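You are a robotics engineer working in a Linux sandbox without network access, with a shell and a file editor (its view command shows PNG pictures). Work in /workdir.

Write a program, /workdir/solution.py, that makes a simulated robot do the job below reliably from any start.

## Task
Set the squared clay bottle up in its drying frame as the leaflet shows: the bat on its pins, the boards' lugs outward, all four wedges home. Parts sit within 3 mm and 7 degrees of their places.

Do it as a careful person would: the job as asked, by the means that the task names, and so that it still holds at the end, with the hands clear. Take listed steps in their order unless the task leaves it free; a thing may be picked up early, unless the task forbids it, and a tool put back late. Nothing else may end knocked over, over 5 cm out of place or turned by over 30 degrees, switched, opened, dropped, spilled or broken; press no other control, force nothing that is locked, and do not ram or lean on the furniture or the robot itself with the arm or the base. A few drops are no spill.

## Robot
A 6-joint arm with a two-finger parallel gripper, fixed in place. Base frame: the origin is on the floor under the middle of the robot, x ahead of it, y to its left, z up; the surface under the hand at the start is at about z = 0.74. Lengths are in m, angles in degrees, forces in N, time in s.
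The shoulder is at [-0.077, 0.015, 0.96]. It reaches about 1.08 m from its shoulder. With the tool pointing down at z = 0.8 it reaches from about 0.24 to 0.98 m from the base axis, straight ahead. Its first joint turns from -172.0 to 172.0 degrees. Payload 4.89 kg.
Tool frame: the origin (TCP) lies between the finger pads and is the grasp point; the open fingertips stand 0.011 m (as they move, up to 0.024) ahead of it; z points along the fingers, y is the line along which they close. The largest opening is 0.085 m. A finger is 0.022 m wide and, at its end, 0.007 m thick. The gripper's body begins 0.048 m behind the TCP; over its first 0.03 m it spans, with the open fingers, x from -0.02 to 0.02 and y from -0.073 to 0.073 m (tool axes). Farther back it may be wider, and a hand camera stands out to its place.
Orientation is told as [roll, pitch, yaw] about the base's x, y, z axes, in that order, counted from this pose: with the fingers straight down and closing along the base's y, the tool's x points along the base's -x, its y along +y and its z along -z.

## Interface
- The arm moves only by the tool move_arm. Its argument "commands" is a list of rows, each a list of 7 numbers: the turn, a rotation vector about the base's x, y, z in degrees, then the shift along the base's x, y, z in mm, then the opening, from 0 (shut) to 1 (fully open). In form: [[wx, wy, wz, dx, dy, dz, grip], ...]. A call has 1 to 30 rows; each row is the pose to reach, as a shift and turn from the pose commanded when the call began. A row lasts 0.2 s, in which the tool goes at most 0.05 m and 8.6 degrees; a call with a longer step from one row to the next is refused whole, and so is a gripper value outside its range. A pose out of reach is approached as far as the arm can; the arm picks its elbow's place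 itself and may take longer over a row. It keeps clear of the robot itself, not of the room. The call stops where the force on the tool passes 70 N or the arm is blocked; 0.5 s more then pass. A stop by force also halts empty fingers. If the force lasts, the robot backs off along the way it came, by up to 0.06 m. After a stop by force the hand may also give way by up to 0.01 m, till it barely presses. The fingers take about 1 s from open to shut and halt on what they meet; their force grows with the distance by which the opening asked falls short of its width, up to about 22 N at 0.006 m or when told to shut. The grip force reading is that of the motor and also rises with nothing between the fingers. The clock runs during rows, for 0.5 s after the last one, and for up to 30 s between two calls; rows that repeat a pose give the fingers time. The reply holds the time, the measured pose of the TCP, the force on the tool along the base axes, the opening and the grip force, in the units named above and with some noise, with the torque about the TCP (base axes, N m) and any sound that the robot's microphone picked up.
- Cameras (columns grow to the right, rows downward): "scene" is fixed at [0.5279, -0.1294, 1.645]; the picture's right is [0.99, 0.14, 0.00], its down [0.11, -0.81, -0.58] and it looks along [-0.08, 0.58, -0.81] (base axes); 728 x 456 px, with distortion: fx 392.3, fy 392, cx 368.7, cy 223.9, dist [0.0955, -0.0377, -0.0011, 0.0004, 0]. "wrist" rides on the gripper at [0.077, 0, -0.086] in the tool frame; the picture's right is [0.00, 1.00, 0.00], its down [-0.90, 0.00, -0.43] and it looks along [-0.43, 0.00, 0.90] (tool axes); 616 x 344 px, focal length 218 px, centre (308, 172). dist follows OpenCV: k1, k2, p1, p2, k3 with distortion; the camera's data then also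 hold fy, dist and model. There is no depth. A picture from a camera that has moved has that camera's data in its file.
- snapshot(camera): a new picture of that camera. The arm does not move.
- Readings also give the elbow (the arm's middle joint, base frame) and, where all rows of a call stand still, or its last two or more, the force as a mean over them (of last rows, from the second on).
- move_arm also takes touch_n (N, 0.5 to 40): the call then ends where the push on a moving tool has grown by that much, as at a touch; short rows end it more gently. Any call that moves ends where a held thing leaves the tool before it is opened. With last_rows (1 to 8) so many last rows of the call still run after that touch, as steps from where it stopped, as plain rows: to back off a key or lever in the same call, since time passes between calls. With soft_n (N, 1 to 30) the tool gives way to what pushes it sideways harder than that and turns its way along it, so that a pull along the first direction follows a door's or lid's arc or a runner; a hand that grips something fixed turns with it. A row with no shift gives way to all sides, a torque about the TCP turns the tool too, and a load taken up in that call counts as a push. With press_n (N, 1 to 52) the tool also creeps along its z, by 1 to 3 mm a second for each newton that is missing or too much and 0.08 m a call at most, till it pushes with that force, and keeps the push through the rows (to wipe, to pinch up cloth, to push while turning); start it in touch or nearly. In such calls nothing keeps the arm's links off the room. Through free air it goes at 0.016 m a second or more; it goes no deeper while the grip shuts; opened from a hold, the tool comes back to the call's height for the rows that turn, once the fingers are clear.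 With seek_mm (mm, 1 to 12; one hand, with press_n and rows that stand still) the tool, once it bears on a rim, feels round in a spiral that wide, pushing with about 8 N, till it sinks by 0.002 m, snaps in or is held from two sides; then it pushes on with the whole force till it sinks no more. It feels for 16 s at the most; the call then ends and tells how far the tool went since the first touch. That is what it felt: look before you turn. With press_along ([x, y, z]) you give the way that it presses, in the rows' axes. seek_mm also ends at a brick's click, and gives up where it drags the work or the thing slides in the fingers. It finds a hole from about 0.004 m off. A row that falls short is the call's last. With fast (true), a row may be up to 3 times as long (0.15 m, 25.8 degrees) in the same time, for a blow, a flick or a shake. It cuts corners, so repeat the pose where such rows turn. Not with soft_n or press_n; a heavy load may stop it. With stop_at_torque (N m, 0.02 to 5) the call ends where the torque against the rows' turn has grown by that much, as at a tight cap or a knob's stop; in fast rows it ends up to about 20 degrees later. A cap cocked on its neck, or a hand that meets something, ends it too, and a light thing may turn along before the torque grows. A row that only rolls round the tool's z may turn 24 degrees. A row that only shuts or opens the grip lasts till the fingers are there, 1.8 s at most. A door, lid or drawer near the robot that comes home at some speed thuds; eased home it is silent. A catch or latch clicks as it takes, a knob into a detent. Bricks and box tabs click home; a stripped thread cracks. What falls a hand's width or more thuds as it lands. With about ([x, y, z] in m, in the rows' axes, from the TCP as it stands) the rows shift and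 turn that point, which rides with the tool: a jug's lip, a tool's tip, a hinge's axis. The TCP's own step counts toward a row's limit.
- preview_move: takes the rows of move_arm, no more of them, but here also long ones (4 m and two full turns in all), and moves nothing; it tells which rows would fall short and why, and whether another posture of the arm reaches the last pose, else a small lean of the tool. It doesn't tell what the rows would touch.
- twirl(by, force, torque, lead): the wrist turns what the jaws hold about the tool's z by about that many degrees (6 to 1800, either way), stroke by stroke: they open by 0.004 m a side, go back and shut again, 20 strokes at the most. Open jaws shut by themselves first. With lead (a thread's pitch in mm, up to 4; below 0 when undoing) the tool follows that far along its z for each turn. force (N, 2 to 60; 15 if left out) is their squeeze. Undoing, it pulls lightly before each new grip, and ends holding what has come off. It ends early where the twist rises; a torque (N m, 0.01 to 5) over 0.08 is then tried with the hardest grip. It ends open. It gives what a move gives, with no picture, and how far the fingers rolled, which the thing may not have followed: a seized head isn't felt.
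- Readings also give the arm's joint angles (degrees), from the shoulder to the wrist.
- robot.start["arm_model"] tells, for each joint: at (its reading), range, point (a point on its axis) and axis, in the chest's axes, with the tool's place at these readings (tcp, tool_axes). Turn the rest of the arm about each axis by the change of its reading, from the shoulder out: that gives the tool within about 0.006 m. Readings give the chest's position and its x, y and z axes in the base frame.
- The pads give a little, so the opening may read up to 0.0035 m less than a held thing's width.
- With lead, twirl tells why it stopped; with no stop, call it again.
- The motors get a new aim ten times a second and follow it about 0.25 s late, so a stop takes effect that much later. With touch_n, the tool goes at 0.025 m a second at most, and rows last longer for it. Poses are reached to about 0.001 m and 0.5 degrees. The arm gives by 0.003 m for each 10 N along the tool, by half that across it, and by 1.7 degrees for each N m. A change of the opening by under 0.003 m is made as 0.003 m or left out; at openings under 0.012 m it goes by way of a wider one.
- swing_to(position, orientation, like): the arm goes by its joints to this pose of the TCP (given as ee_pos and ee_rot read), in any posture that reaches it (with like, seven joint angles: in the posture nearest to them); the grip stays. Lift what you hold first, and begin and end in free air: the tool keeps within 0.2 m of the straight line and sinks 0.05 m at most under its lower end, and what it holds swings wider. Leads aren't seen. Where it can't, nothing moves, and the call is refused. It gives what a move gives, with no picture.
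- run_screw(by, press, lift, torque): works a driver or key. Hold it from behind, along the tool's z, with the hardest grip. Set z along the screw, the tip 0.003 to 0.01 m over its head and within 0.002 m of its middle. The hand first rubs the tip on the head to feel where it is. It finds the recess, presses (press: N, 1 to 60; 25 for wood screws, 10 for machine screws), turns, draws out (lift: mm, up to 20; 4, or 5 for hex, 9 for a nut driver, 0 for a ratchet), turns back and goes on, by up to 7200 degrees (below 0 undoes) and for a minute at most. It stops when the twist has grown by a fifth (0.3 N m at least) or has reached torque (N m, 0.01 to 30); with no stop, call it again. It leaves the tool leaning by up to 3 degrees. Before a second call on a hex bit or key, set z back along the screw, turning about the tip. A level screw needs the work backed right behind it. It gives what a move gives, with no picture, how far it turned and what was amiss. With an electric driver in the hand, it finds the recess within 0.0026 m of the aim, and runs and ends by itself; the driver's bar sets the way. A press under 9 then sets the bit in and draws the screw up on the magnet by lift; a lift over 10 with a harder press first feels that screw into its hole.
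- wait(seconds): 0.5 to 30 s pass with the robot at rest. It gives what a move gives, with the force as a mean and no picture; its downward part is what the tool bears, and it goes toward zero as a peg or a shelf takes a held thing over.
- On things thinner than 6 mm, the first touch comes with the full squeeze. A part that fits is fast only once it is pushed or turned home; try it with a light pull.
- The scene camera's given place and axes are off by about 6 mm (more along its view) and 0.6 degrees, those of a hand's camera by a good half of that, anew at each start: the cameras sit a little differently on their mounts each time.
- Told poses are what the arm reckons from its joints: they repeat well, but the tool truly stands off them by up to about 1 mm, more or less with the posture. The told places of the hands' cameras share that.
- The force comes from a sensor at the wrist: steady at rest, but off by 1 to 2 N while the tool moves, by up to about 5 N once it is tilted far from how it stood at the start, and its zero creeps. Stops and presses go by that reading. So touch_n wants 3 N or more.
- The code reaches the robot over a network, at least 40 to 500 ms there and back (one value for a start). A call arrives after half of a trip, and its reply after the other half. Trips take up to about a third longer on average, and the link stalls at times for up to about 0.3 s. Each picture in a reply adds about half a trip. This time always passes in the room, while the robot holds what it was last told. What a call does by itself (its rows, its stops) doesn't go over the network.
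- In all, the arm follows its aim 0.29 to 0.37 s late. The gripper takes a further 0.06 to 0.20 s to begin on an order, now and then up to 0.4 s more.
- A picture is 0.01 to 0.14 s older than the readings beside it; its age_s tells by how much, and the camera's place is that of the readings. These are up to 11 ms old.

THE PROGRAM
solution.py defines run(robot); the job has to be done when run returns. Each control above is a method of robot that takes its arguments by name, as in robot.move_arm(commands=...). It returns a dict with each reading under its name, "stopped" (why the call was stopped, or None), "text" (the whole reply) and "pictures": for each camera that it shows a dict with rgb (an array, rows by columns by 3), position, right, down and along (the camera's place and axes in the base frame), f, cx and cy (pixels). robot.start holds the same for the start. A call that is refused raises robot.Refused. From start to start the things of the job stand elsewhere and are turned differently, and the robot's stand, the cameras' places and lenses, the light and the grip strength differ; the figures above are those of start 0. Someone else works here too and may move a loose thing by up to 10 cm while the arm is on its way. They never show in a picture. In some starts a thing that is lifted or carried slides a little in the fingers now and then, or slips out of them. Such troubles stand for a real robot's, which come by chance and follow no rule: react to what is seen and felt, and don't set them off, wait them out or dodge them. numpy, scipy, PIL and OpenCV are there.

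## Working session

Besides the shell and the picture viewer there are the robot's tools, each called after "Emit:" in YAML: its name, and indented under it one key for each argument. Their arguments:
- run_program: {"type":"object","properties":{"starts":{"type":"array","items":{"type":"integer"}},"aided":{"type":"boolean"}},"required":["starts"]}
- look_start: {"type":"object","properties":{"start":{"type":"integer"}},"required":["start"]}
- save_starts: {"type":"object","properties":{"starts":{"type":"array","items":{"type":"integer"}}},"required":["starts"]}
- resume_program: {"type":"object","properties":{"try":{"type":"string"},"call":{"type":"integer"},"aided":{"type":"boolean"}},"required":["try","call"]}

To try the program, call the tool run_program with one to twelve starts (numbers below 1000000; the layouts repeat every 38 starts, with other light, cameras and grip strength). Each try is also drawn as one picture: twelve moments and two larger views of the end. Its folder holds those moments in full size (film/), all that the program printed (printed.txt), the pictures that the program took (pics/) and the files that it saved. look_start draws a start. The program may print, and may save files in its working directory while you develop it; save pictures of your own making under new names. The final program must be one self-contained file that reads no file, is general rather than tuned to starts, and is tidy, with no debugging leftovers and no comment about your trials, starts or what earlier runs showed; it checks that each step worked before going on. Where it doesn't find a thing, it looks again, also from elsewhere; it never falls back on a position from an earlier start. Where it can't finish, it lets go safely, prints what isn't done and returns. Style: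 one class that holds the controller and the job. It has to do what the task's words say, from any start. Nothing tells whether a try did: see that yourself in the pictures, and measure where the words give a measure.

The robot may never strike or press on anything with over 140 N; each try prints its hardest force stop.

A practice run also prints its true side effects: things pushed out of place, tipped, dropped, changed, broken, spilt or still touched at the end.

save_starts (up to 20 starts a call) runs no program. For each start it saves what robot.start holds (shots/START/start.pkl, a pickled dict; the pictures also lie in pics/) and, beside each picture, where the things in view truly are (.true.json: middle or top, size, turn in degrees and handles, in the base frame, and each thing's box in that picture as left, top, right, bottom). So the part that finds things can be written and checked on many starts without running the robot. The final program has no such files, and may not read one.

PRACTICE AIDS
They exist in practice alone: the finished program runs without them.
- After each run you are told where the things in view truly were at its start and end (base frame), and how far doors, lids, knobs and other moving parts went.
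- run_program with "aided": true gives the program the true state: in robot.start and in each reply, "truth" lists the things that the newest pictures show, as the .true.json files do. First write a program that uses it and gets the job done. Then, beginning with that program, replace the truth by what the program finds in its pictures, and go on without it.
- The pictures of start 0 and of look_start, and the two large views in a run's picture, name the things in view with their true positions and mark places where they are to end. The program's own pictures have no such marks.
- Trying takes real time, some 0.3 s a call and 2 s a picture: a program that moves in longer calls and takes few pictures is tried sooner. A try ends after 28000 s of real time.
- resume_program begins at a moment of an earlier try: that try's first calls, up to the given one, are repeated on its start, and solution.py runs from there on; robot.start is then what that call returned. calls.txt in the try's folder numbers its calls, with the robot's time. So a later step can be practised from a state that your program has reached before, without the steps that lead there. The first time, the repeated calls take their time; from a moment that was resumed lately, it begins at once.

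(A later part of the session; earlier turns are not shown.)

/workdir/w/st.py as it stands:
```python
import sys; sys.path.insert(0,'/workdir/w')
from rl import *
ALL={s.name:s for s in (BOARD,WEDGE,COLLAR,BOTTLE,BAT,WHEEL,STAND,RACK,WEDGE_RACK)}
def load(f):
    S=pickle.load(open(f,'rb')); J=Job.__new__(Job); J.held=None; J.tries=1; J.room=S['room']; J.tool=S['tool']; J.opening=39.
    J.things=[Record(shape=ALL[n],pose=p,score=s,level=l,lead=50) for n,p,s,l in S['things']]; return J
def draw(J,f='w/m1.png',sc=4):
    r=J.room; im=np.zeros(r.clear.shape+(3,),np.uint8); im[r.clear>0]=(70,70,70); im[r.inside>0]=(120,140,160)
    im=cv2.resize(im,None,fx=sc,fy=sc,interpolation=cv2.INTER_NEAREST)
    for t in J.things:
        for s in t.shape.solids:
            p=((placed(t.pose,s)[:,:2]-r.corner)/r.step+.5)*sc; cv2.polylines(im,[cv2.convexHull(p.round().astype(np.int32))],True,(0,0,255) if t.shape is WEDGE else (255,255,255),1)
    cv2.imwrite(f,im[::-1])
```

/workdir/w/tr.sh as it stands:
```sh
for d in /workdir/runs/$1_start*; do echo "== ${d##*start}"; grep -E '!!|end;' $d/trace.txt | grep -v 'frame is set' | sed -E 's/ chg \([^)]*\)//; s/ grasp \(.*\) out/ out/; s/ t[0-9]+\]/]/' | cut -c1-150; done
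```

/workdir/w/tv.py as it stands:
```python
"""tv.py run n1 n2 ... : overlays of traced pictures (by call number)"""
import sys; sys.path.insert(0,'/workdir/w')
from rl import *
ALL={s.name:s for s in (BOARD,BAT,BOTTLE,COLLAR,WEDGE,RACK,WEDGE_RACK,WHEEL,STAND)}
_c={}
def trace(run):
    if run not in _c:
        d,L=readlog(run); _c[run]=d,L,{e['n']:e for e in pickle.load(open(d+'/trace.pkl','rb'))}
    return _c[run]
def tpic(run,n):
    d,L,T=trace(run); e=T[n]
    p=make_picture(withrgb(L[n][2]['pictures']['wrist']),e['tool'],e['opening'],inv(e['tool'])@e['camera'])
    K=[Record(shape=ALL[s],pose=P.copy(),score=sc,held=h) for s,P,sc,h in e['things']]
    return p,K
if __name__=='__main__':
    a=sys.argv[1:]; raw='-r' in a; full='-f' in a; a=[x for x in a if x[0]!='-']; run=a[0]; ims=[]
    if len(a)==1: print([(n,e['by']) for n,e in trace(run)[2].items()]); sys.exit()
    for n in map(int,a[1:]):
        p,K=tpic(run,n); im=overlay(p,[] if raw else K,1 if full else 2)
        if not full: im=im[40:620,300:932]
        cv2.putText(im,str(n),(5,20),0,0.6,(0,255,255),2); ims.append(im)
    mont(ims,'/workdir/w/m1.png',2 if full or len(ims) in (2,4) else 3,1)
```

```bash
cd /workdir && export OMP_NUM_THREADS=1; python w/t_mc.py wedge x 30 31 57 85 110 125 132 141 184 2>&1 | cat
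```

```text
30 18 r92 z740 up[ 0 -1  0] gap 11 ['NONE'] 7s
31 21 r125 z740 up[0 1 0] gap 22 ['DRAG230', 'wedge rack', 'collar'] 4s
57 _3 r104 z740 up[0 1 0] gap 17 ['DRAG80', 'wedge rack', 'collar'] 7s
85 10 r91 z740 up[ 0 -1  0] gap 0 ['NONE'] 9s
110 11 r92 z740 up[0 1 0] gap 5 ['NONE'] 7s
125 17 r104 z740 up[ 0 -1  0] gap 22 ['DRAG230', 'wedge rack', 'collar'] 5s
132 _0 r92 z740 up[0 1 0] gap 2 ['DRAG230', 'wedge rack', 'collar'] 8s
141 _3 r89 z740 up[0 1 0] gap 6 ['NONE'] 6s
184 15 r390 z740 up[1 0 0] gap 25 ['table', 'table', 'table', 'table', 'table', 'table', 'table', 'LOOP'] 9s
```

Emit:
run_program:
  starts: [7,23,25,26,27,28]

```text
start 7: the program ran to its end; ended at 1167 s after 520 calls; force stops 0; side effects: none; picture: runs/024_start7/film.png
truly, at the start (base frame, m): slotted bat middle [0.36, 0.623, 0.783], turned -24.0 degrees; squared clay bottle middle [0.621, 0.297, 0.815], turned -40.0 degrees; wooden collar middle [0.711, 0.454, 0.748], turned 49.0 degrees; drying board middle [0.802, 0.113, 0.746], turned 160.0 degrees; drying board middle [0.825, 0.363, 0.746], turned -52.0 degrees; drying board middle [0.439, 0.122, 0.746], turned 84.0 degrees; drying board middle [0.528, 0.269, 0.746], turned -131.0 degrees; red wedge middle [0.101, 0.75, 0.777], turned -78.0 degrees; red wedge middle [0.148, 0.76, 0.777], turned -78.0 degrees; red wedge middle [0.194, 0.77, 0.777], turned -78.0 degrees; red wedge middle [0.241, 0.78, 0.777], turned -78.0 degrees; board rack middle [0.725, 0.223, 0.753], turned -45.0 degrees
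truly, at the end (base frame, m): slotted bat middle [0.446, 0.445, 0.798], turned -45.0 degrees; squared clay bottle middle [0.446, 0.446, 0.887], turned 45.0 degrees; wooden collar middle [0.446, 0.445, 0.894], turned -45.0 degrees; drying board middle [0.472, 0.419, 0.852], turned 45.0 degrees; drying board middle [0.419, 0.419, 0.852], turned -45.0 degrees; drying board middle [0.472, 0.472, 0.852], turned 135.0 degrees; drying board middle [0.419, 0.472, 0.852], turned -135.0 degrees; red wedge middle [0.478, 0.477, 0.895], turned 135.0 degrees; red wedge middle [0.414, 0.477, 0.895], turned -135.0 degrees; red wedge middle [0.414, 0.413, 0.895], turned -45.0 degrees; red wedge middle [0.479, 0.413, 0.895], turned 45.0 degrees; bat rest middle [0.36, 0.623, 0.755], turned -49.0 degrees; leaflet middle [0.521, 0.809, 0.873], turned -46.0 degrees
The drying frame is set up.

start 23: the program ran to its end; ended at 1049 s after 472 calls; force stops 0; side effects: none; picture: runs/024_start23/film.png
truly, at the start (base frame, m): slotted bat middle [0.377, 0.707, 0.783], turned -51.0 degrees; squared clay bottle middle [0.474, 0.315, 0.815], turned -173.0 degrees; wooden collar middle [0.685, 0.466, 0.748], turned -44.0 degrees; drying board middle [0.842, 0.33, 0.749], turned 138.0 degrees; drying board middle [0.604, 0.267, 0.769], turned -135.0 degrees; drying board middle [0.595, 0.586, 0.746], turned 59.0 degrees; drying board middle [0.813, 0.215, 0.746], turned -43.0 degrees; red wedge middle [0.05, 0.739, 0.777], turned -76.0 degrees; red wedge middle [0.096, 0.751, 0.777], turned -76.0 degrees; red wedge middle [0.143, 0.762, 0.777], turned -76.0 degrees; red wedge middle [0.189, 0.774, 0.777], turned -76.0 degrees
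truly, at the end (base frame, m): slotted bat middle [0.446, 0.516, 0.798], turned -45.0 degrees; squared clay bottle middle [0.445, 0.516, 0.887], turned -45.0 degrees; wooden collar middle [0.447, 0.516, 0.894], turned -135.0 degrees; drying board middle [0.472, 0.489, 0.852], turned 45.0 degrees; drying board middle [0.472, 0.543, 0.852], turned 135.0 degrees; drying board middle [0.419, 0.489, 0.852], turned -45.0 degrees; drying board middle [0.419, 0.543, 0.852], turned -135.0 degrees; red wedge middle [0.414, 0.548, 0.895], turned -135.0 degrees; red wedge middle [0.478, 0.548, 0.895], turned 135.0 degrees; red wedge middle [0.414, 0.484, 0.895], turned -45.0 degrees; red wedge middle [0.479, 0.484, 0.895], turned 45.0 degrees; bat rest middle [0.377, 0.707, 0.755], turned -76.0 degrees
The drying frame is set up.

start 25: the program ran to its end; ended at 1053 s after 522 calls; force stops 0; side effects: none; picture: runs/024_start25/film.png
truly, at the start (base frame, m): slotted bat middle [0.427, 0.625, 0.783], turned -35.0 degrees; squared clay bottle middle [0.608, 0.519, 0.815], turned -13.0 degrees; wooden collar middle [0.803, 0.432, 0.748], turned 71.0 degrees; drying board middle [0.589, 0.267, 0.746], turned 158.0 degrees; drying board middle [0.812, -0.017, 0.746], turned 121.0 degrees; drying board middle [0.93, 0.296, 0.746], turned -90.0 degrees; drying board middle [0.84, 0.018, 0.764], turned -64.0 degrees; red wedge middle [0.178, 0.621, 0.777], turned -28.0 degrees; red wedge middle [0.2, 0.663, 0.777], turned -28.0 degrees; red wedge middle [0.223, 0.706, 0.777], turned -28.0 degrees; red wedge middle [0.246, 0.748, 0.777], turned -28.0 degrees; board rack middle [0.795, 0.152, 0.753], turned -45.0 degrees
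truly, at the end (base frame, m): slotted bat middle [0.516, 0.375, 0.798], turned -45.0 degrees; squared clay bottle middle [0.517, 0.376, 0.887], turned 45.0 degrees; wooden collar middle [0.516, 0.375, 0.894], turned 135.0 degrees; drying board middle [0.543, 0.349, 0.852], turned 45.0 degrees; drying board middle [0.49, 0.348, 0.852], turned -46.0 degrees; drying board middle [0.543, 0.402, 0.852], turned 135.0 degrees; drying board middle [0.49, 0.402, 0.852], turned -135.0 degrees; red wedge middle [0.484, 0.407, 0.895], turned -135.0 degrees; red wedge middle [0.547, 0.342, 0.895], turned 44.0 degrees; red wedge middle [0.548, 0.407, 0.895], turned 135.0 degrees; red wedge middle [0.484, 0.343, 0.895], turned -46.0 degrees; bat rest middle [0.427, 0.625, 0.755], turned -60.0 degrees
The drying frame is set up.

start 26: the program ran to its end; ended at 1549 s after 689 calls; force stops 0; side effects: none; picture: runs/024_start26/film.png
truly, at the start (base frame, m): slotted bat middle [0.434, 0.601, 0.783], turned -31.0 degrees; squared clay bottle middle [0.353, 0.404, 0.815], turned -135.0 degrees; wooden collar middle [0.771, 0.431, 0.748], turned 54.0 degrees; drying board middle [0.766, 0.024, 0.798], turned -145.0 degrees; drying board middle [0.521, 0.155, 0.746], turned 17.0 degrees; drying board middle [0.94, 0.358, 0.746], turned 81.0 degrees; drying board middle [0.656, 0.307, 0.746], turned -43.0 degrees; red wedge middle [0.241, 0.706, 0.777], turned -44.0 degrees; red wedge middle [0.274, 0.74, 0.777], turned -44.0 degrees; red wedge middle [0.308, 0.775, 0.777], turned -44.0 degrees; red wedge middle [0.341, 0.809, 0.777], turned -44.0 degrees; wedge rack middle [0.295, 0.762, 0.762], turned -44.0 degrees
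truly, at the end (base frame, m): slotted bat middle [0.552, 0.41, 0.798], turned -45.0 degrees; squared clay bottle middle [0.551, 0.41, 0.887], turned -45.0 degrees; wooden collar middle [0.552, 0.41, 0.894], turned 45.0 degrees; drying board middle [0.579, 0.437, 0.852], turned 135.0 degrees; drying board middle [0.525, 0.437, 0.852], turned -135.0 degrees; drying board middle [0.579, 0.384, 0.852], turned 45.0 degrees; drying board middle [0.526, 0.384, 0.852], turned -45.0 degrees; red wedge middle [0.521, 0.378, 0.895], turned -45.0 degrees; red wedge middle [0.52, 0.442, 0.895], turned -135.0 degrees; red wedge middle [0.585, 0.378, 0.895], turned 45.0 degrees; red wedge middle [0.584, 0.442, 0.895], turned 136.0 degrees; bat rest middle [0.434, 0.601, 0.755], turned -56.0 degrees
Trying again: a board is not where it was.
The drying frame is set up.

start 27: the program ran to its end; ended at 1019 s after 497 calls; force stops 0; side effects: none; picture: runs/024_start27/film.png
truly, at the start (base frame, m): slotted bat middle [0.454, 0.757, 0.783], turned -24.0 degrees; squared clay bottle middle [0.657, 0.679, 0.815], turned 21.0 degrees; wooden collar middle [0.814, 0.529, 0.748], turned -31.0 degrees; drying board middle [0.735, 0.137, 0.749], turned 161.0 degrees; drying board middle [0.674, 0.364, 0.798], turned -42.0 degrees; drying board middle [0.813, 0.139, 0.749], turned 150.0 degrees; drying board middle [0.446, 0.282, 0.746], turned 76.0 degrees; red wedge middle [0.136, 0.746, 0.777], turned -61.0 degrees; red wedge middle [0.178, 0.769, 0.777], turned -61.0 degrees; red wedge middle [0.22, 0.792, 0.777], turned -61.0 degrees; red wedge middle [0.261, 0.816, 0.777], turned -61.0 degrees
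truly, at the end (base frame, m): slotted bat middle [0.552, 0.552, 0.798], turned -45.0 degrees; squared clay bottle middle [0.552, 0.552, 0.887], turned 135.0 degrees; wooden collar middle [0.551, 0.551, 0.894], turned -45.0 degrees; drying board middle [0.525, 0.525, 0.852], turned -45.0 degrees; drying board middle [0.579, 0.578, 0.852], turned 135.0 degrees; drying board middle [0.579, 0.525, 0.852], turned 45.0 degrees; drying board middle [0.526, 0.579, 0.852], turned -135.0 degrees; red wedge middle [0.519, 0.583, 0.895], turned -135.0 degrees; red wedge middle [0.519, 0.519, 0.895], turned -45.0 degrees; red wedge middle [0.583, 0.518, 0.895], turned 45.0 degrees; red wedge middle [0.584, 0.584, 0.895], turned 135.0 degrees; bat rest middle [0.454, 0.757, 0.755], turned -49.0 degrees
The drying frame is set up.

start 28: the program ran to its end; ended at 1465 s after 574 calls; force stops 0; side effects: none; picture: runs/024_start28/film.png
truly, at the start (base frame, m): slotted bat middle [0.278, 0.741, 0.783], turned -35.0 degrees; squared clay bottle middle [0.545, 0.398, 0.815], turned 116.0 degrees; wooden collar middle [0.688, 0.591, 0.748], turned -179.0 degrees; drying board middle [0.317, 0.447, 0.746], turned -2.0 degrees; drying board middle [0.588, 0.094, 0.76], turned 66.0 degrees; drying board middle [0.505, 0.215, 0.749], turned -159.0 degrees; drying board middle [0.6, 0.128, 0.746], turned -24.0 degrees; red wedge middle [0.013, 0.773, 0.777], turned -52.0 degrees; red wedge middle [0.051, 0.803, 0.777], turned -52.0 degrees; red wedge middle [0.089, 0.832, 0.777], turned -52.0 degrees; red wedge middle [0.126, 0.862, 0.777], turned -52.0 degrees
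truly, at the end (base frame, m): slotted bat middle [0.41, 0.552, 0.798], turned -45.0 degrees; squared clay bottle middle [0.41, 0.551, 0.887], turned -135.0 degrees; wooden collar middle [0.411, 0.552, 0.894], turned 45.0 degrees; drying board middle [0.437, 0.525, 0.852], turned 45.0 degrees; drying board middle [0.384, 0.526, 0.852], turned -45.0 degrees; drying board middle [0.437, 0.578, 0.852], turned 135.0 degrees; drying board middle [0.384, 0.579, 0.852], turned -135.0 degrees; red wedge middle [0.443, 0.52, 0.895], turned 45.0 degrees; red wedge middle [0.378, 0.584, 0.895], turned -135.0 degrees; red wedge middle [0.442, 0.584, 0.895], turned 134.0 degrees; red wedge middle [0.379, 0.52, 0.895], turned -45.0 degrees; bat rest middle [0.278, 0.741, 0.755], turned -60.0 degrees
Trying again: the collar has been moved.
Trying again: a collar is not where it was.
The drying frame is set up.
```

```bash
cd /workdir && bash w/tr.sh 024 | cut -c1-200; grep -E "take|=====|insert" runs/024_start26/trace.txt | cut -c1-130 | head -70
```

```text
== 23
[472] end; real 749 s, cpu 62 s, pictures 151, MB 311
== 25
[269] take board cost 14.1 to !! table out 2
[522] end; real 761 s, cpu 70 s, pictures 167, MB 304
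== 26
[241] take board cost 10.6 to !! table out 1
[257]   hold same 0.55 slid 0.71 (0.6 -6.7 0.1 | -4.2 -0.3 -1.2) w54.0 !! SLID
[283]   hold same 0.57 slid 0.67 (-0.0 14.1 -5.5 | 6.6 0.0 -0.1) w54.0 !! SLID
[287]   feel () left 15.5 !!
[288]   insert board rack 1 False short 53.4 !!
[298]   feel () left 15.6 !!
[300]   feel () left 15.7 !!
[302]   feel () left 15.9 !!
[303]   insert board rack 3 False short 52.4 !!
[313]   feel () left 15.6 !!
[315]   feel () left 15.4 !!
[316]   feel (14.0, 1.2) left 15.9 !!
[324] !! lose board[815, 172, 806] 0.72 L173 t0
[324] !! say Trying again: a board is not where it was.
[324] !! search [815. 172. 770.]
[360]   hold same 0.33 slid 0.41 (0.0 6.1 -4.0 | 9.5 0.0 0.1) w54.0 !! SLID
[364]   feel () left 17.4 !!
[365]   insert board rack 1 False short 52.7 !!
[375]   feel () left 17.0 !!
[377]   feel () left 16.8 !!
[379]   feel () left 17.6 !!
[380]   insert board rack 3 False short 52.5 !!
[390]   feel () left 17.0 !!
[392]   feel () left 16.6 !!
[394]   feel () left 17.6 !!
[396]   feel () left 16.9 !!
[398]   feel () left 17.0 !!
[399]   insert board rack 5 False short 53.2 !!
[409]   feel () left 17.2 !!
[411]   feel () left 16.6 !!
[413]   feel () left 17.5 !!
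[415]   feel () left 17.0 !!
[417]   feel () left 17.2 !!
[419]   feel () left 16.2 !!
[421]   feel () left 17.2 !!
[423]   feel () left 16.9 !!
[425]   feel () left 17.1 !!
[427]   feel () left 8.6 !!
[435] take board cost 14.6 to !! table out 1
[450]   hold same 0.44 slid 0.56 (-0.3 5.0 1.2 | 3.9 0.2 0.7) w55.2 !! SLID
[454]   feel () left 6.6 !!
[689] end; real 1105 s, cpu 86 s, pictures 210, MB 312
== 27
[111]   hold same 0.29 slid 0.64 (-0.1 0.4 -5.3 | 0.3 0.1 -0.1) w53.9 !! SLID
[154] take bottle cost 10.2 to !! table out 1
[312]   hold same 0.30 slid 0.65 (-0.1 0.9 -6.5 | 0.7 0.2 0.8) w53.9 !! SLID
[476]   hold same 0.45 slid 0.70 (0.0 1.1 -4.1 | 1.2 0.1 0.3) w28.1 !! SLID
[497] end; real 729 s, cpu 59 s, pictures 159, MB 308
== 28
[136]   hold same 0.56 slid 0.67 (0.1 1.9 -2.8 | 1.2 -0.1 -0.4) w54.0 !! SLID
[147] take board cost 11.9 to !! table out 1
[387]   there 0.05 n345 of 0.63 !! MOVED
[388] !! say Trying again: the collar has been moved.
[394] !! lose collar[688, 591, 748] 0.63 L0 t0
[394] !! say Trying again: a collar is not where it was.
[394] !! search [688. 591. 770.]
[574] end; real 991 s, cpu 80 s, pictures 184, MB 386
== 7
[136]   hold same 0.36 slid 0.77 (-1.4 6.4 -1.1 | 4.2 1.1 -2.2) w53.9 !! SLID
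[140]   feel () left 22.1 !!
[141]   insert board rack 1 False short 52.3 !!
[175]   hold same 0.23 slid 0.63 (-0.1 1.9 -8.2 | 0.9 0.1 0.2) w53.9 !! SLID
[325]   hold same 0.30 slid 0.68 (-0.6 -5.1 -0.7 | -3.0 0.2 -0.8) w53.9 !! SLID
[491]   kept 0.19 of 70 !!
[492]   insert collar 1 False short 69.7 !!
[498]   hold same 0.26 slid 0.64 (-0.0 0.0 -2.9 | 0.4 -0.1 -0.4) w28.0 !! SLID
[520] end; real 824 s, cpu 68 s, pictures 167, MB 430
[27 t58] ===== bat
[32 t94] take bat cost 1.3 to wheel grasp (0.0 0.0 13.4 | 127.3 127.3 0.0) out 1
[50 t130]   insert wheel 1 True short 0.1 
[56 t142] ===== board 1
[62 t156] take board cost 1.1 to bat grasp (0.0 4.0 113.9 | 127.3 127.3 0.0) out 1
[82 t197]   insert bat 1 True short 0.5 
[89 t211] ===== board 2
[94 t225] take board cost 4.9 to board rack grasp (0.0 -11.8 100.1 | -100.8 -100.8 -41.8) out 1
[114 t269]   insert board rack 1 True short 0.8 
[116 t272] ===== board 2
[122 t285] take board cost 4.1 to bat grasp (0.0 14.1 112.9 | 117.6 117.6 -18.6) out 1
[142 t331]   insert bat 1 True short 0.8 
[148 t342] ===== bottle
[152 t352] take bottle cost 1.0 to bat grasp (0.0 0.0 147.1 | 46.6 173.9 0.0) out 1
[171 t391]   insert bat 1 True short 1.3 
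[178 t405] ===== board 3
[183 t418] take board cost 7.3 to board rack grasp (0.0 -14.4 116.3 | -107.3 -107.3 -33.8) out 1
[202 t462]   insert board rack 1 True short 0.1 
[204 t465] ===== board 3
[210 t478] take board cost 4.0 to bat grasp (0.0 14.1 112.9 | 117.6 117.6 -18.6) out 1
[230 t526]   insert bat 1 True short 1.2 
[236 t537] ===== board 4
[241 t549] take board cost 10.6 to !! table grasp (0.0 -12.5 79.2 | -54.3 -54.3 -77.6) out 1
[261 t592]   insert floor 1 True short 0.6 
[263 t595] ===== board 4
[268 t606] take board cost 4.9 to board rack grasp (0.0 -11.8 100.1 | -100.8 -100.8 -41.8) out 1
[288 t647]   insert board rack 1 False short 53.4 !!
[303 t676]   insert board rack 3 False short 52.4 !!
[316 t700]   insert board rack 5 True short 11.0 
[318 t704] ===== board 4
[337 t761] ===== board 4
[343 t774] take board cost 7.2 to board rack grasp (0.0 -18.8 70.1 | -100.8 100.8 41.8) out 1
[365 t822]   insert board rack 1 False short 52.7 !!
[380 t851]   insert board rack 3 False short 52.5 !!
[399 t891]   insert board rack 5 False short 53.2 !!
[428 t967]   insert board rack 11 True short 0.8 
[430 t971] ===== board 4
[435 t982] take board cost 14.6 to !! table grasp (0.0 -12.3 43.2 | -39.0 -39.0 -83.7) out 1
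[454 t1019]   insert floor 1 True short 2.8 
[456 t1022] ===== board 4
[461 t1034] take board cost 5.1 to board rack grasp (0.0 -12.6 97.4 | -94.2 -94.2 -49.0) out 1
[480 t1074]   insert board rack 1 True short 0.3 
[482 t1078] ===== board 4
[488 t1091] take board cost 4.0 to bat grasp (0.0 11.1 113.7 | 122.6 122.6 -9.6) out 1
[510 t1146]   insert bat 1 True short 0.9 
[517 t1162] ===== collar
[523 t1177] take collar cost 1.7 to bat grasp (-46.6 -67.0 26.5 | 127.3 127.3 0.0) out 1
[542 t1221]   insert bat 1 True short 0.1 
[548 t1232] ===== wedge 1
[554 t1246] take wedge cost 5.7 to collar grasp (0.0 13.0 27.5 | 127.3 127.3 0.0) out 1
[574 t1289]   insert collar 1 True short 1.2 
[580 t1299] ===== wedge 2
[586 t1313] take wedge cost 5.1 to collar grasp (0.0 13.0 27.5 | 127.3 127.3 0.0) out 1
[606 t1356]   insert collar 1 True short 1.0 
[612 t1367] ===== wedge 3
[618 t1381] take wedge cost 4.8 to collar grasp (0.0 13.0 27.5 | 127.3 127.3 0.0) out 1
[638 t1426]   insert collar 1 True short 1.0 
[645 t1441] ===== wedge 4
[651 t1456] take wedge cost 5.8 to collar grasp (0.0 13.0 27.5 | 127.3 127.3 0.0) out 1
[672 t1505]   insert collar 1 True short 1.1 
```

```bash
cd /workdir && awk -F'[][ ]' '$2>=236 && $2<=460' runs/024_start26/trace.txt | grep -v feel | cut -c1-170; python w/tv.py 024_start26 283 285 294 296 360 362 -f
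```

```text
[236 t537] confirm bat 0.1d/0.6 s0.64  
[236 t537] confirm board 3 0.1d/0.2 s0.51  
[236 t537] ===== board 4
[241 t549] refit True board[940, 358, 746] 0.74 L165 t84 moved (0.1 -0.0 0.2 | -0.0 -0.0 0.0)
[241 t549] take board cost 10.6 to !! table grasp (0.0 -12.5 79.2 | -54.3 -54.3 -77.6) out 1
[245 t560]   there 0.79 n156 of 0.74 
[247 t565]   there 0.78 n112 of 0.74 
[257 t584]   hold same 0.55 slid 0.71 (0.6 -6.7 0.1 | -4.2 -0.3 -1.2) chg (-0.1 -6.7 0.2 | -4.3 0.3 -1.4) w54.0 !! SLID
[259 t588]   kept 0.92 of 57 
[261 t592]   insert floor 1 True short 0.6 
[263 t595] ===== board 4
[268 t606] refit True board[675, 10, 746] 0.72 L173 t84 moved (-0.5 0.0 -0.2 | 0.0 0.3 -0.0)
[268 t606] take board cost 4.9 to board rack grasp (0.0 -11.8 100.1 | -100.8 -100.8 -41.8) out 1
[271 t613]   there 0.76 n185 of 0.72 
[273 t618]   there 0.66 n136 of 0.72 
[283 t636]   hold same 0.57 slid 0.67 (-0.0 14.1 -5.5 | 6.6 0.0 -0.1) chg (-0.4 14.3 -5.5 | 6.7 0.2 -0.0) w54.0 !! SLID
[285 t640]   kept 1.00 of 91 
[288 t647]   insert board rack 1 False short 53.4 !!
[294 t654]   hold same 0.67 slid 0.67 (-0.1 -0.0 0.3 | 0.0 0.1 0.0) chg (-0.1 0.0 0.0 | 0.0 0.1 -0.0) w54.0 
[296 t657]   kept 0.99 of 93 
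[303 t676]   insert board rack 3 False short 52.4 !!
[309 t683]   hold same 0.66 slid 0.65 (-0.0 0.0 0.3 | 0.0 0.0 -0.0) chg (-0.0 0.0 0.0 | 0.0 0.0 0.1) w54.0 
[311 t687]   kept 0.99 of 92 
[316 t700]   insert board rack 5 True short 11.0 
[318 t704] ===== board 4
[324 t717] refit False board[815, 172, 806] 0.72 L173 t0 moved (-0.0 0.0 0.0 | -0.0 -0.0 0.0)
[324 t717] !! lose board[815, 172, 806] 0.72 L173 t0
[324 t717] !! say Trying again: a board is not where it was.
[324 t717] !! search [815. 172. 770.]
[331 t733] found board[850, 206, 773] 0.71 L13 t98~ | missing []
[337 t761] refit True board[849, 206, 772] 0.71 L12 t97~ moved (0.4 1.3 0.2 | 0.7 0.0 -0.7)
[337 t761] ===== board 4
[343 t774] refit True board[850, 206, 772] 0.70 L10 t97~ moved (-0.3 -0.0 -0.1 | 0.0 0.0 0.2)
[343 t774] take board cost 7.2 to board rack grasp (0.0 -18.8 70.1 | -100.8 100.8 41.8) out 1
[348 t788]   there 0.72 n156 of 0.70 
[350 t793]   there 0.73 n126 of 0.70 
[360 t811]   hold same 0.33 slid 0.41 (0.0 6.1 -4.0 | 9.5 0.0 0.1) chg (-0.6 6.1 -4.1 | 9.5 0.5 0.0) w54.0 !! SLID
[362 t816]   kept 0.66 of 70 
[365 t822]   insert board rack 1 False short 52.7 !!
[371 t828]   hold same 0.53 slid 0.54 (-0.0 0.2 0.0 | 3.7 0.0 0.0) chg (0.1 -0.1 -0.0 | -0.0 -0.1 0.1) w54.0 
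[373 t832]   kept 0.88 of 78 
[380 t851]   insert board rack 3 False short 52.5 !!
[386 t857]   hold same 0.51 slid 0.54 (-0.0 -0.7 0.6 | 2.7 0.0 0.1) chg (0.0 -0.1 -0.0 | -0.0 0.0 -0.2) w54.0 
[388 t861]   kept 0.82 of 76 
[399 t891]   insert board rack 5 False short 53.2 !!
[405 t897]   hold same 0.48 slid 0.54 (-0.2 -1.1 0.7 | 2.4 0.1 -0.2) chg (0.1 -0.1 -0.0 | -0.0 -0.1 0.2) w54.0 
[407 t901]   kept 0.94 of 76 
[428 t967]   insert board rack 11 True short 0.8 
[430 t971] ===== board 4
[435 t982] refit True board[856, 213, 806] 0.36 L0 t180 moved (0.6 6.1 116.3 | 15.9 -179.3 -0.0)
[435 t982] take board cost 14.6 to !! table grasp (0.0 -12.3 43.2 | -39.0 -39.0 -83.7) out 1
[438 t990]   there 0.33 n120 of 0.36 
[440 t995]   there 0.48 n67 of 0.36 
[450 t1011]   hold same 0.44 slid 0.56 (-0.3 5.0 1.2 | 3.9 0.2 0.7) chg (-0.9 4.9 1.3 | 3.9 0.9 0.5) w55.2 !! SLID
[452 t1015]   kept 0.98 of 50 
[454 t1019]   insert floor 1 True short 2.8 
[456 t1022] ===== board 4
```

View /workdir/w/m1.png

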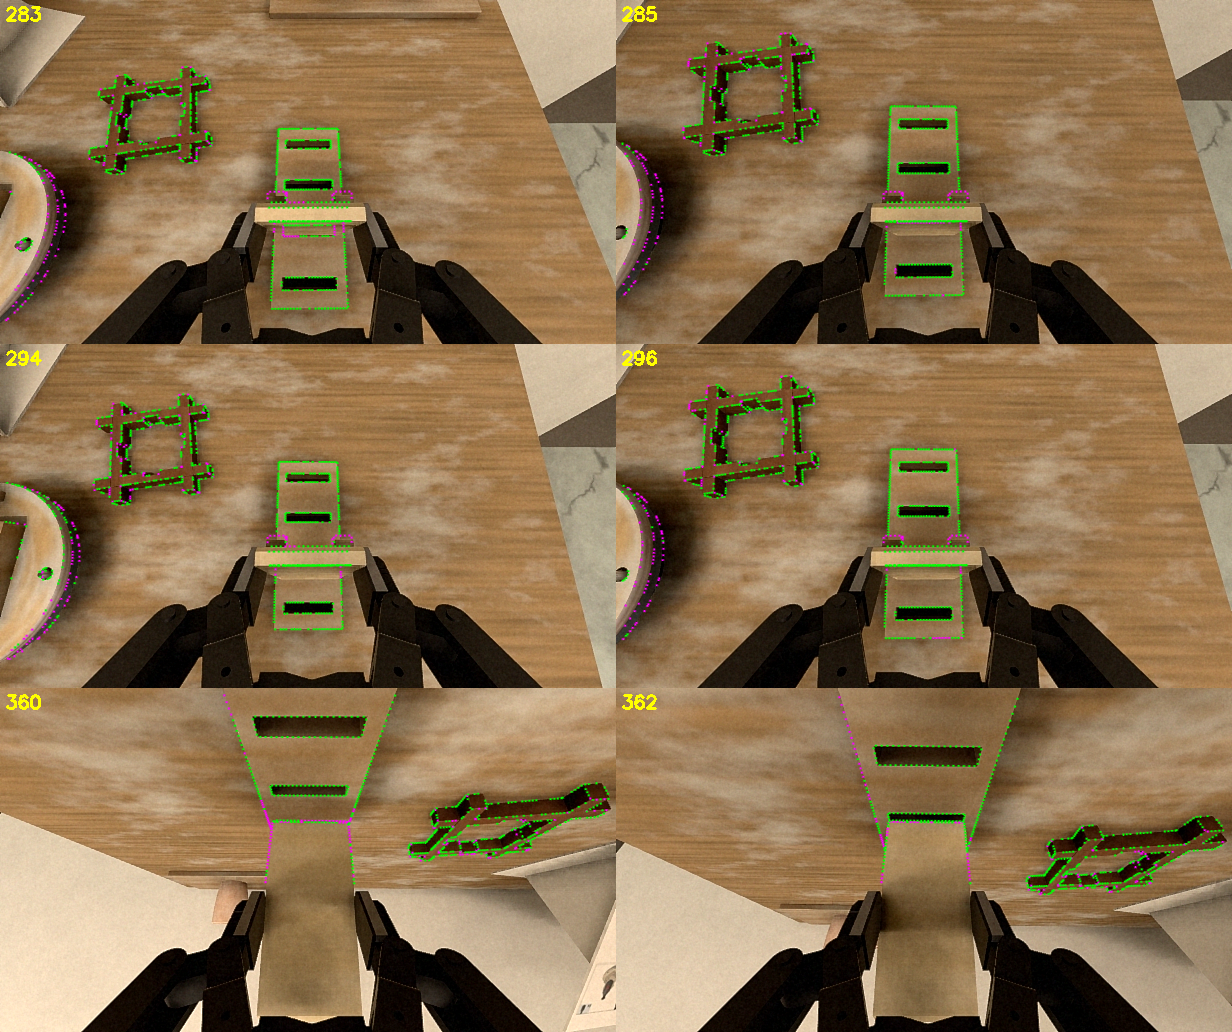

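```bash
cd /workdir && cat w/cases.py w/t_hold.py w/cv.py; ls -la w/*.pkl | head -20
```

```text
"""cases.py run : replays the run's own program, dumps each in-hand measurement -> run/cases.pkl"""
import sys; sys.path.insert(0,'/workdir/w')
from replay import *
run=sys.argv[1]; d=rundir(run); f=d+'/solution.py'
src=open(f).read() if os.path.exists(f) else open('/workdir/solution.py').read()
g={'__name__':'solution'}; w='/tmp/rp_'+run; os.makedirs(w,exist_ok=True); os.chdir(w); exec(compile(src,f,'exec'),g)
Job=g['Job']; C=[]; R=Replay(run); inv=g['inv']
mh,ins,snap=Job.measure_hold,Job.insert,Job.snap
last=[]
def _snap(s):
    p=snap(s); last.append((R.i,p.tool.copy(),p.camera.copy(),p.opening)); return p
def _mh(s,spot):
    c=dict(shape=s.held.shape.name,prior=s.grip.hold.copy(),anchor=getattr(spot.anchor.shape,'name','floor'))
    C.append(c)
    try: mh(s,spot)
    finally: c.update(n=R.i,pics=last[-3:],hold=s.grip.hold.copy(),things=[(t.shape.name,t.pose.copy()) for t in s.obstacles()],seat=spot.anchor.pose@spot.pose)
def _ins(s,spot,h):
    k=len(last); r=ins(s,spot,h); C[-1].update(ok=r,entry=last[k],end_tool=s.tool.copy(),end_n=R.i); return r
Job.measure_hold,Job.insert,Job.snap=_mh,_ins,_snap
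try: g['run'](R)
except Stop: print('stopped')
pickle.dump(C,open(d+'/cases.pkl','wb')); print(run,len(C))
import sys; sys.path.insert(0,'/workdir/w')
from cv import *
RUNS=[os.path.dirname(f) for f in sorted(glob.glob('/workdir/runs/%s*/cases.pkl'%sys.argv[1]))]
def fh(c,slides,spread,grav):
    p=c.pic; pivot=p.tool@shift(z=12)
    if grav: pivot=pivot@turn(y=np.degrees(np.arctan2(-p.tool[2,0],-p.tool[2,2])))
    st=[nudged(p.tool@c.prior,pivot,(0,a,0,b,0,s)) for a,b,s in slides]
    return best_fit(c.shape,st,[p],c.things,spread,pivot)
for r in RUNS:
    prev=None
    for c in cases(r):
        first=prev is None or getattr(prev,'ok',False); prev=c
        if not first or c.shape.name not in sys.argv[2]: continue
        c.pic=overlaid(c.pics); same=fh(c,[(0,0,0)],IN_HAND,0)
        old=fh(c,list(product((0,4,-4,9,-9),(0,4,-4),(0,5,10))),(1.5,6,1.5,4,0.2,5),0)
        new=fh(c,list(product((0,4,-4,9,-9),(0,),(0,3,6,10))),(1.5,3,1.5,0.3,0.2,3),1)
        print(r[-2:],c.n,c.shape.name,c.anchor[-5:],'%.2f'%same.score,'%+.2f'%(old.score-same.score),rel(same.pose,old.pose)[6:25],'  %+.2f'%(new.score-same.score),rel(same.pose,new.pose)[6:25])
import sys; sys.path.insert(0,'/workdir/w')
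from tv import *
def cases(run,shape=None):
    d,L=readlog(run); out=[]
    for c in pickle.load(open(d+'/cases.pkl','rb')):
        if shape and c['shape']!=shape or 'n' not in c: continue
        mk=lambda n,t,cam,o:make_picture(withrgb(L[n][2]['pictures']['wrist']),t,o,inv(t)@cam)
        r=Record(**c); r.run=run; r.shape=ALL[c['shape']]; r.pics=[mk(*p) for p in c['pics']]; r.entry=mk(*c['entry']) if 'entry' in c else None
        r.things=[Record(shape=ALL[s],pose=P) for s,P in c['things']]; out.append(r)
    return out
def rel(A,B):
    T=inv(A)@B; return '(%5.1f %5.1f %5.1f | %s)'%(*T[:3,3],' '.join('%4.1f'%v for v in Rotation.from_matrix(T[:3,:3]).as_rotvec(degrees=True)))
def show(p,shape,hold,sc=5,label='',raw=False):
    t=Record(shape=shape,pose=p.tool@hold); uv=project(p,placed(t.pose,shape.points))[0]
    im=overlay(p,[] if raw else [t],sc,gain=1.3); x0,y0=np.maximum(uv.min(0)-10,0); x1,y1=np.minimum(uv.max(0)+10,[616,300])
    im=im[int(y0*sc):int(y1*sc),int(x0*sc):int(x1*sc)].copy(); cv2.putText(im,label,(5,20),0,0.6,(0,255,255),2); return im
if __name__=='__main__':
    run=sys.argv[1]; C={c.n:c for c in cases(run)}; ims=[]
    for a in sys.argv[2:]:
        c=C[int(a.rstrip('pr'))]; ims.append(show(c.pics[-1],c.shape,c.prior if a[-1]=='p' else c.hold,float(os.environ.get('SC',5)),a,a[-1]=='r'))
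    mont(ims,'/workdir/w/m1.png',min(4,len(ims)),1)
-rw-r--r-- 1 agent agent 577979 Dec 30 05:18 w/state7.pkl
-rw-r--r-- 1 agent agent 577979 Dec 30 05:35 w/state_0.pkl
-rw-r--r-- 1 agent agent 577979 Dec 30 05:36 w/state_10.pkl
-rw-r--r-- 1 agent agent 577979 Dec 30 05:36 w/state_11.pkl
-rw-r--r-- 1 agent agent 577979 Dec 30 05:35 w/state_13.pkl
-rw-r--r-- 1 agent agent 577979 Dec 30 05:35 w/state_15.pkl
-rw-r--r-- 1 agent agent 577979 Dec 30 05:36 w/state_17.pkl
-rw-r--r-- 1 agent agent 577979 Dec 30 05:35 w/state_18.pkl
-rw-r--r-- 1 agent agent 577979 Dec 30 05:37 w/state_21.pkl
-rw-r--r-- 1 agent agent 577979 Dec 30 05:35 w/state_22.pkl
-rw-r--r-- 1 agent agent 577979 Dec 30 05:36 w/state_3.pkl
-rw-r--r-- 1 agent agent 577979 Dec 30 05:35 w/state_7.pkl
-rw-r--r-- 1 agent agent 577979 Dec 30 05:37 w/state_9.pkl
```

```bash
cd /workdir; ls; wc -l src/*; ls runs 2>/dev/null | tail -30
```

```text
build.py
dev
pics
runs
shots
solution.py
src
start0
w
  271 src/a_base.py
  129 src/b_camera.py
  135 src/c_fit.py
  323 src/d_find.py
  298 src/e_plan.py
  643 src/f_job.py
 1799 total
019_start11
019_start2
019_start4
019_start6
019_start9
020_start1
020_start10
020_start12
020_start3
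020_start5
020_start8
021_start13
021_start16
021_start17
021_start19
021_start20
021_start21
022_start13
023_start0
023_start13
023_start15
023_start18
023_start22
023_start7
024_start23
024_start25
024_start26
024_start27
024_start28
024_start7
```

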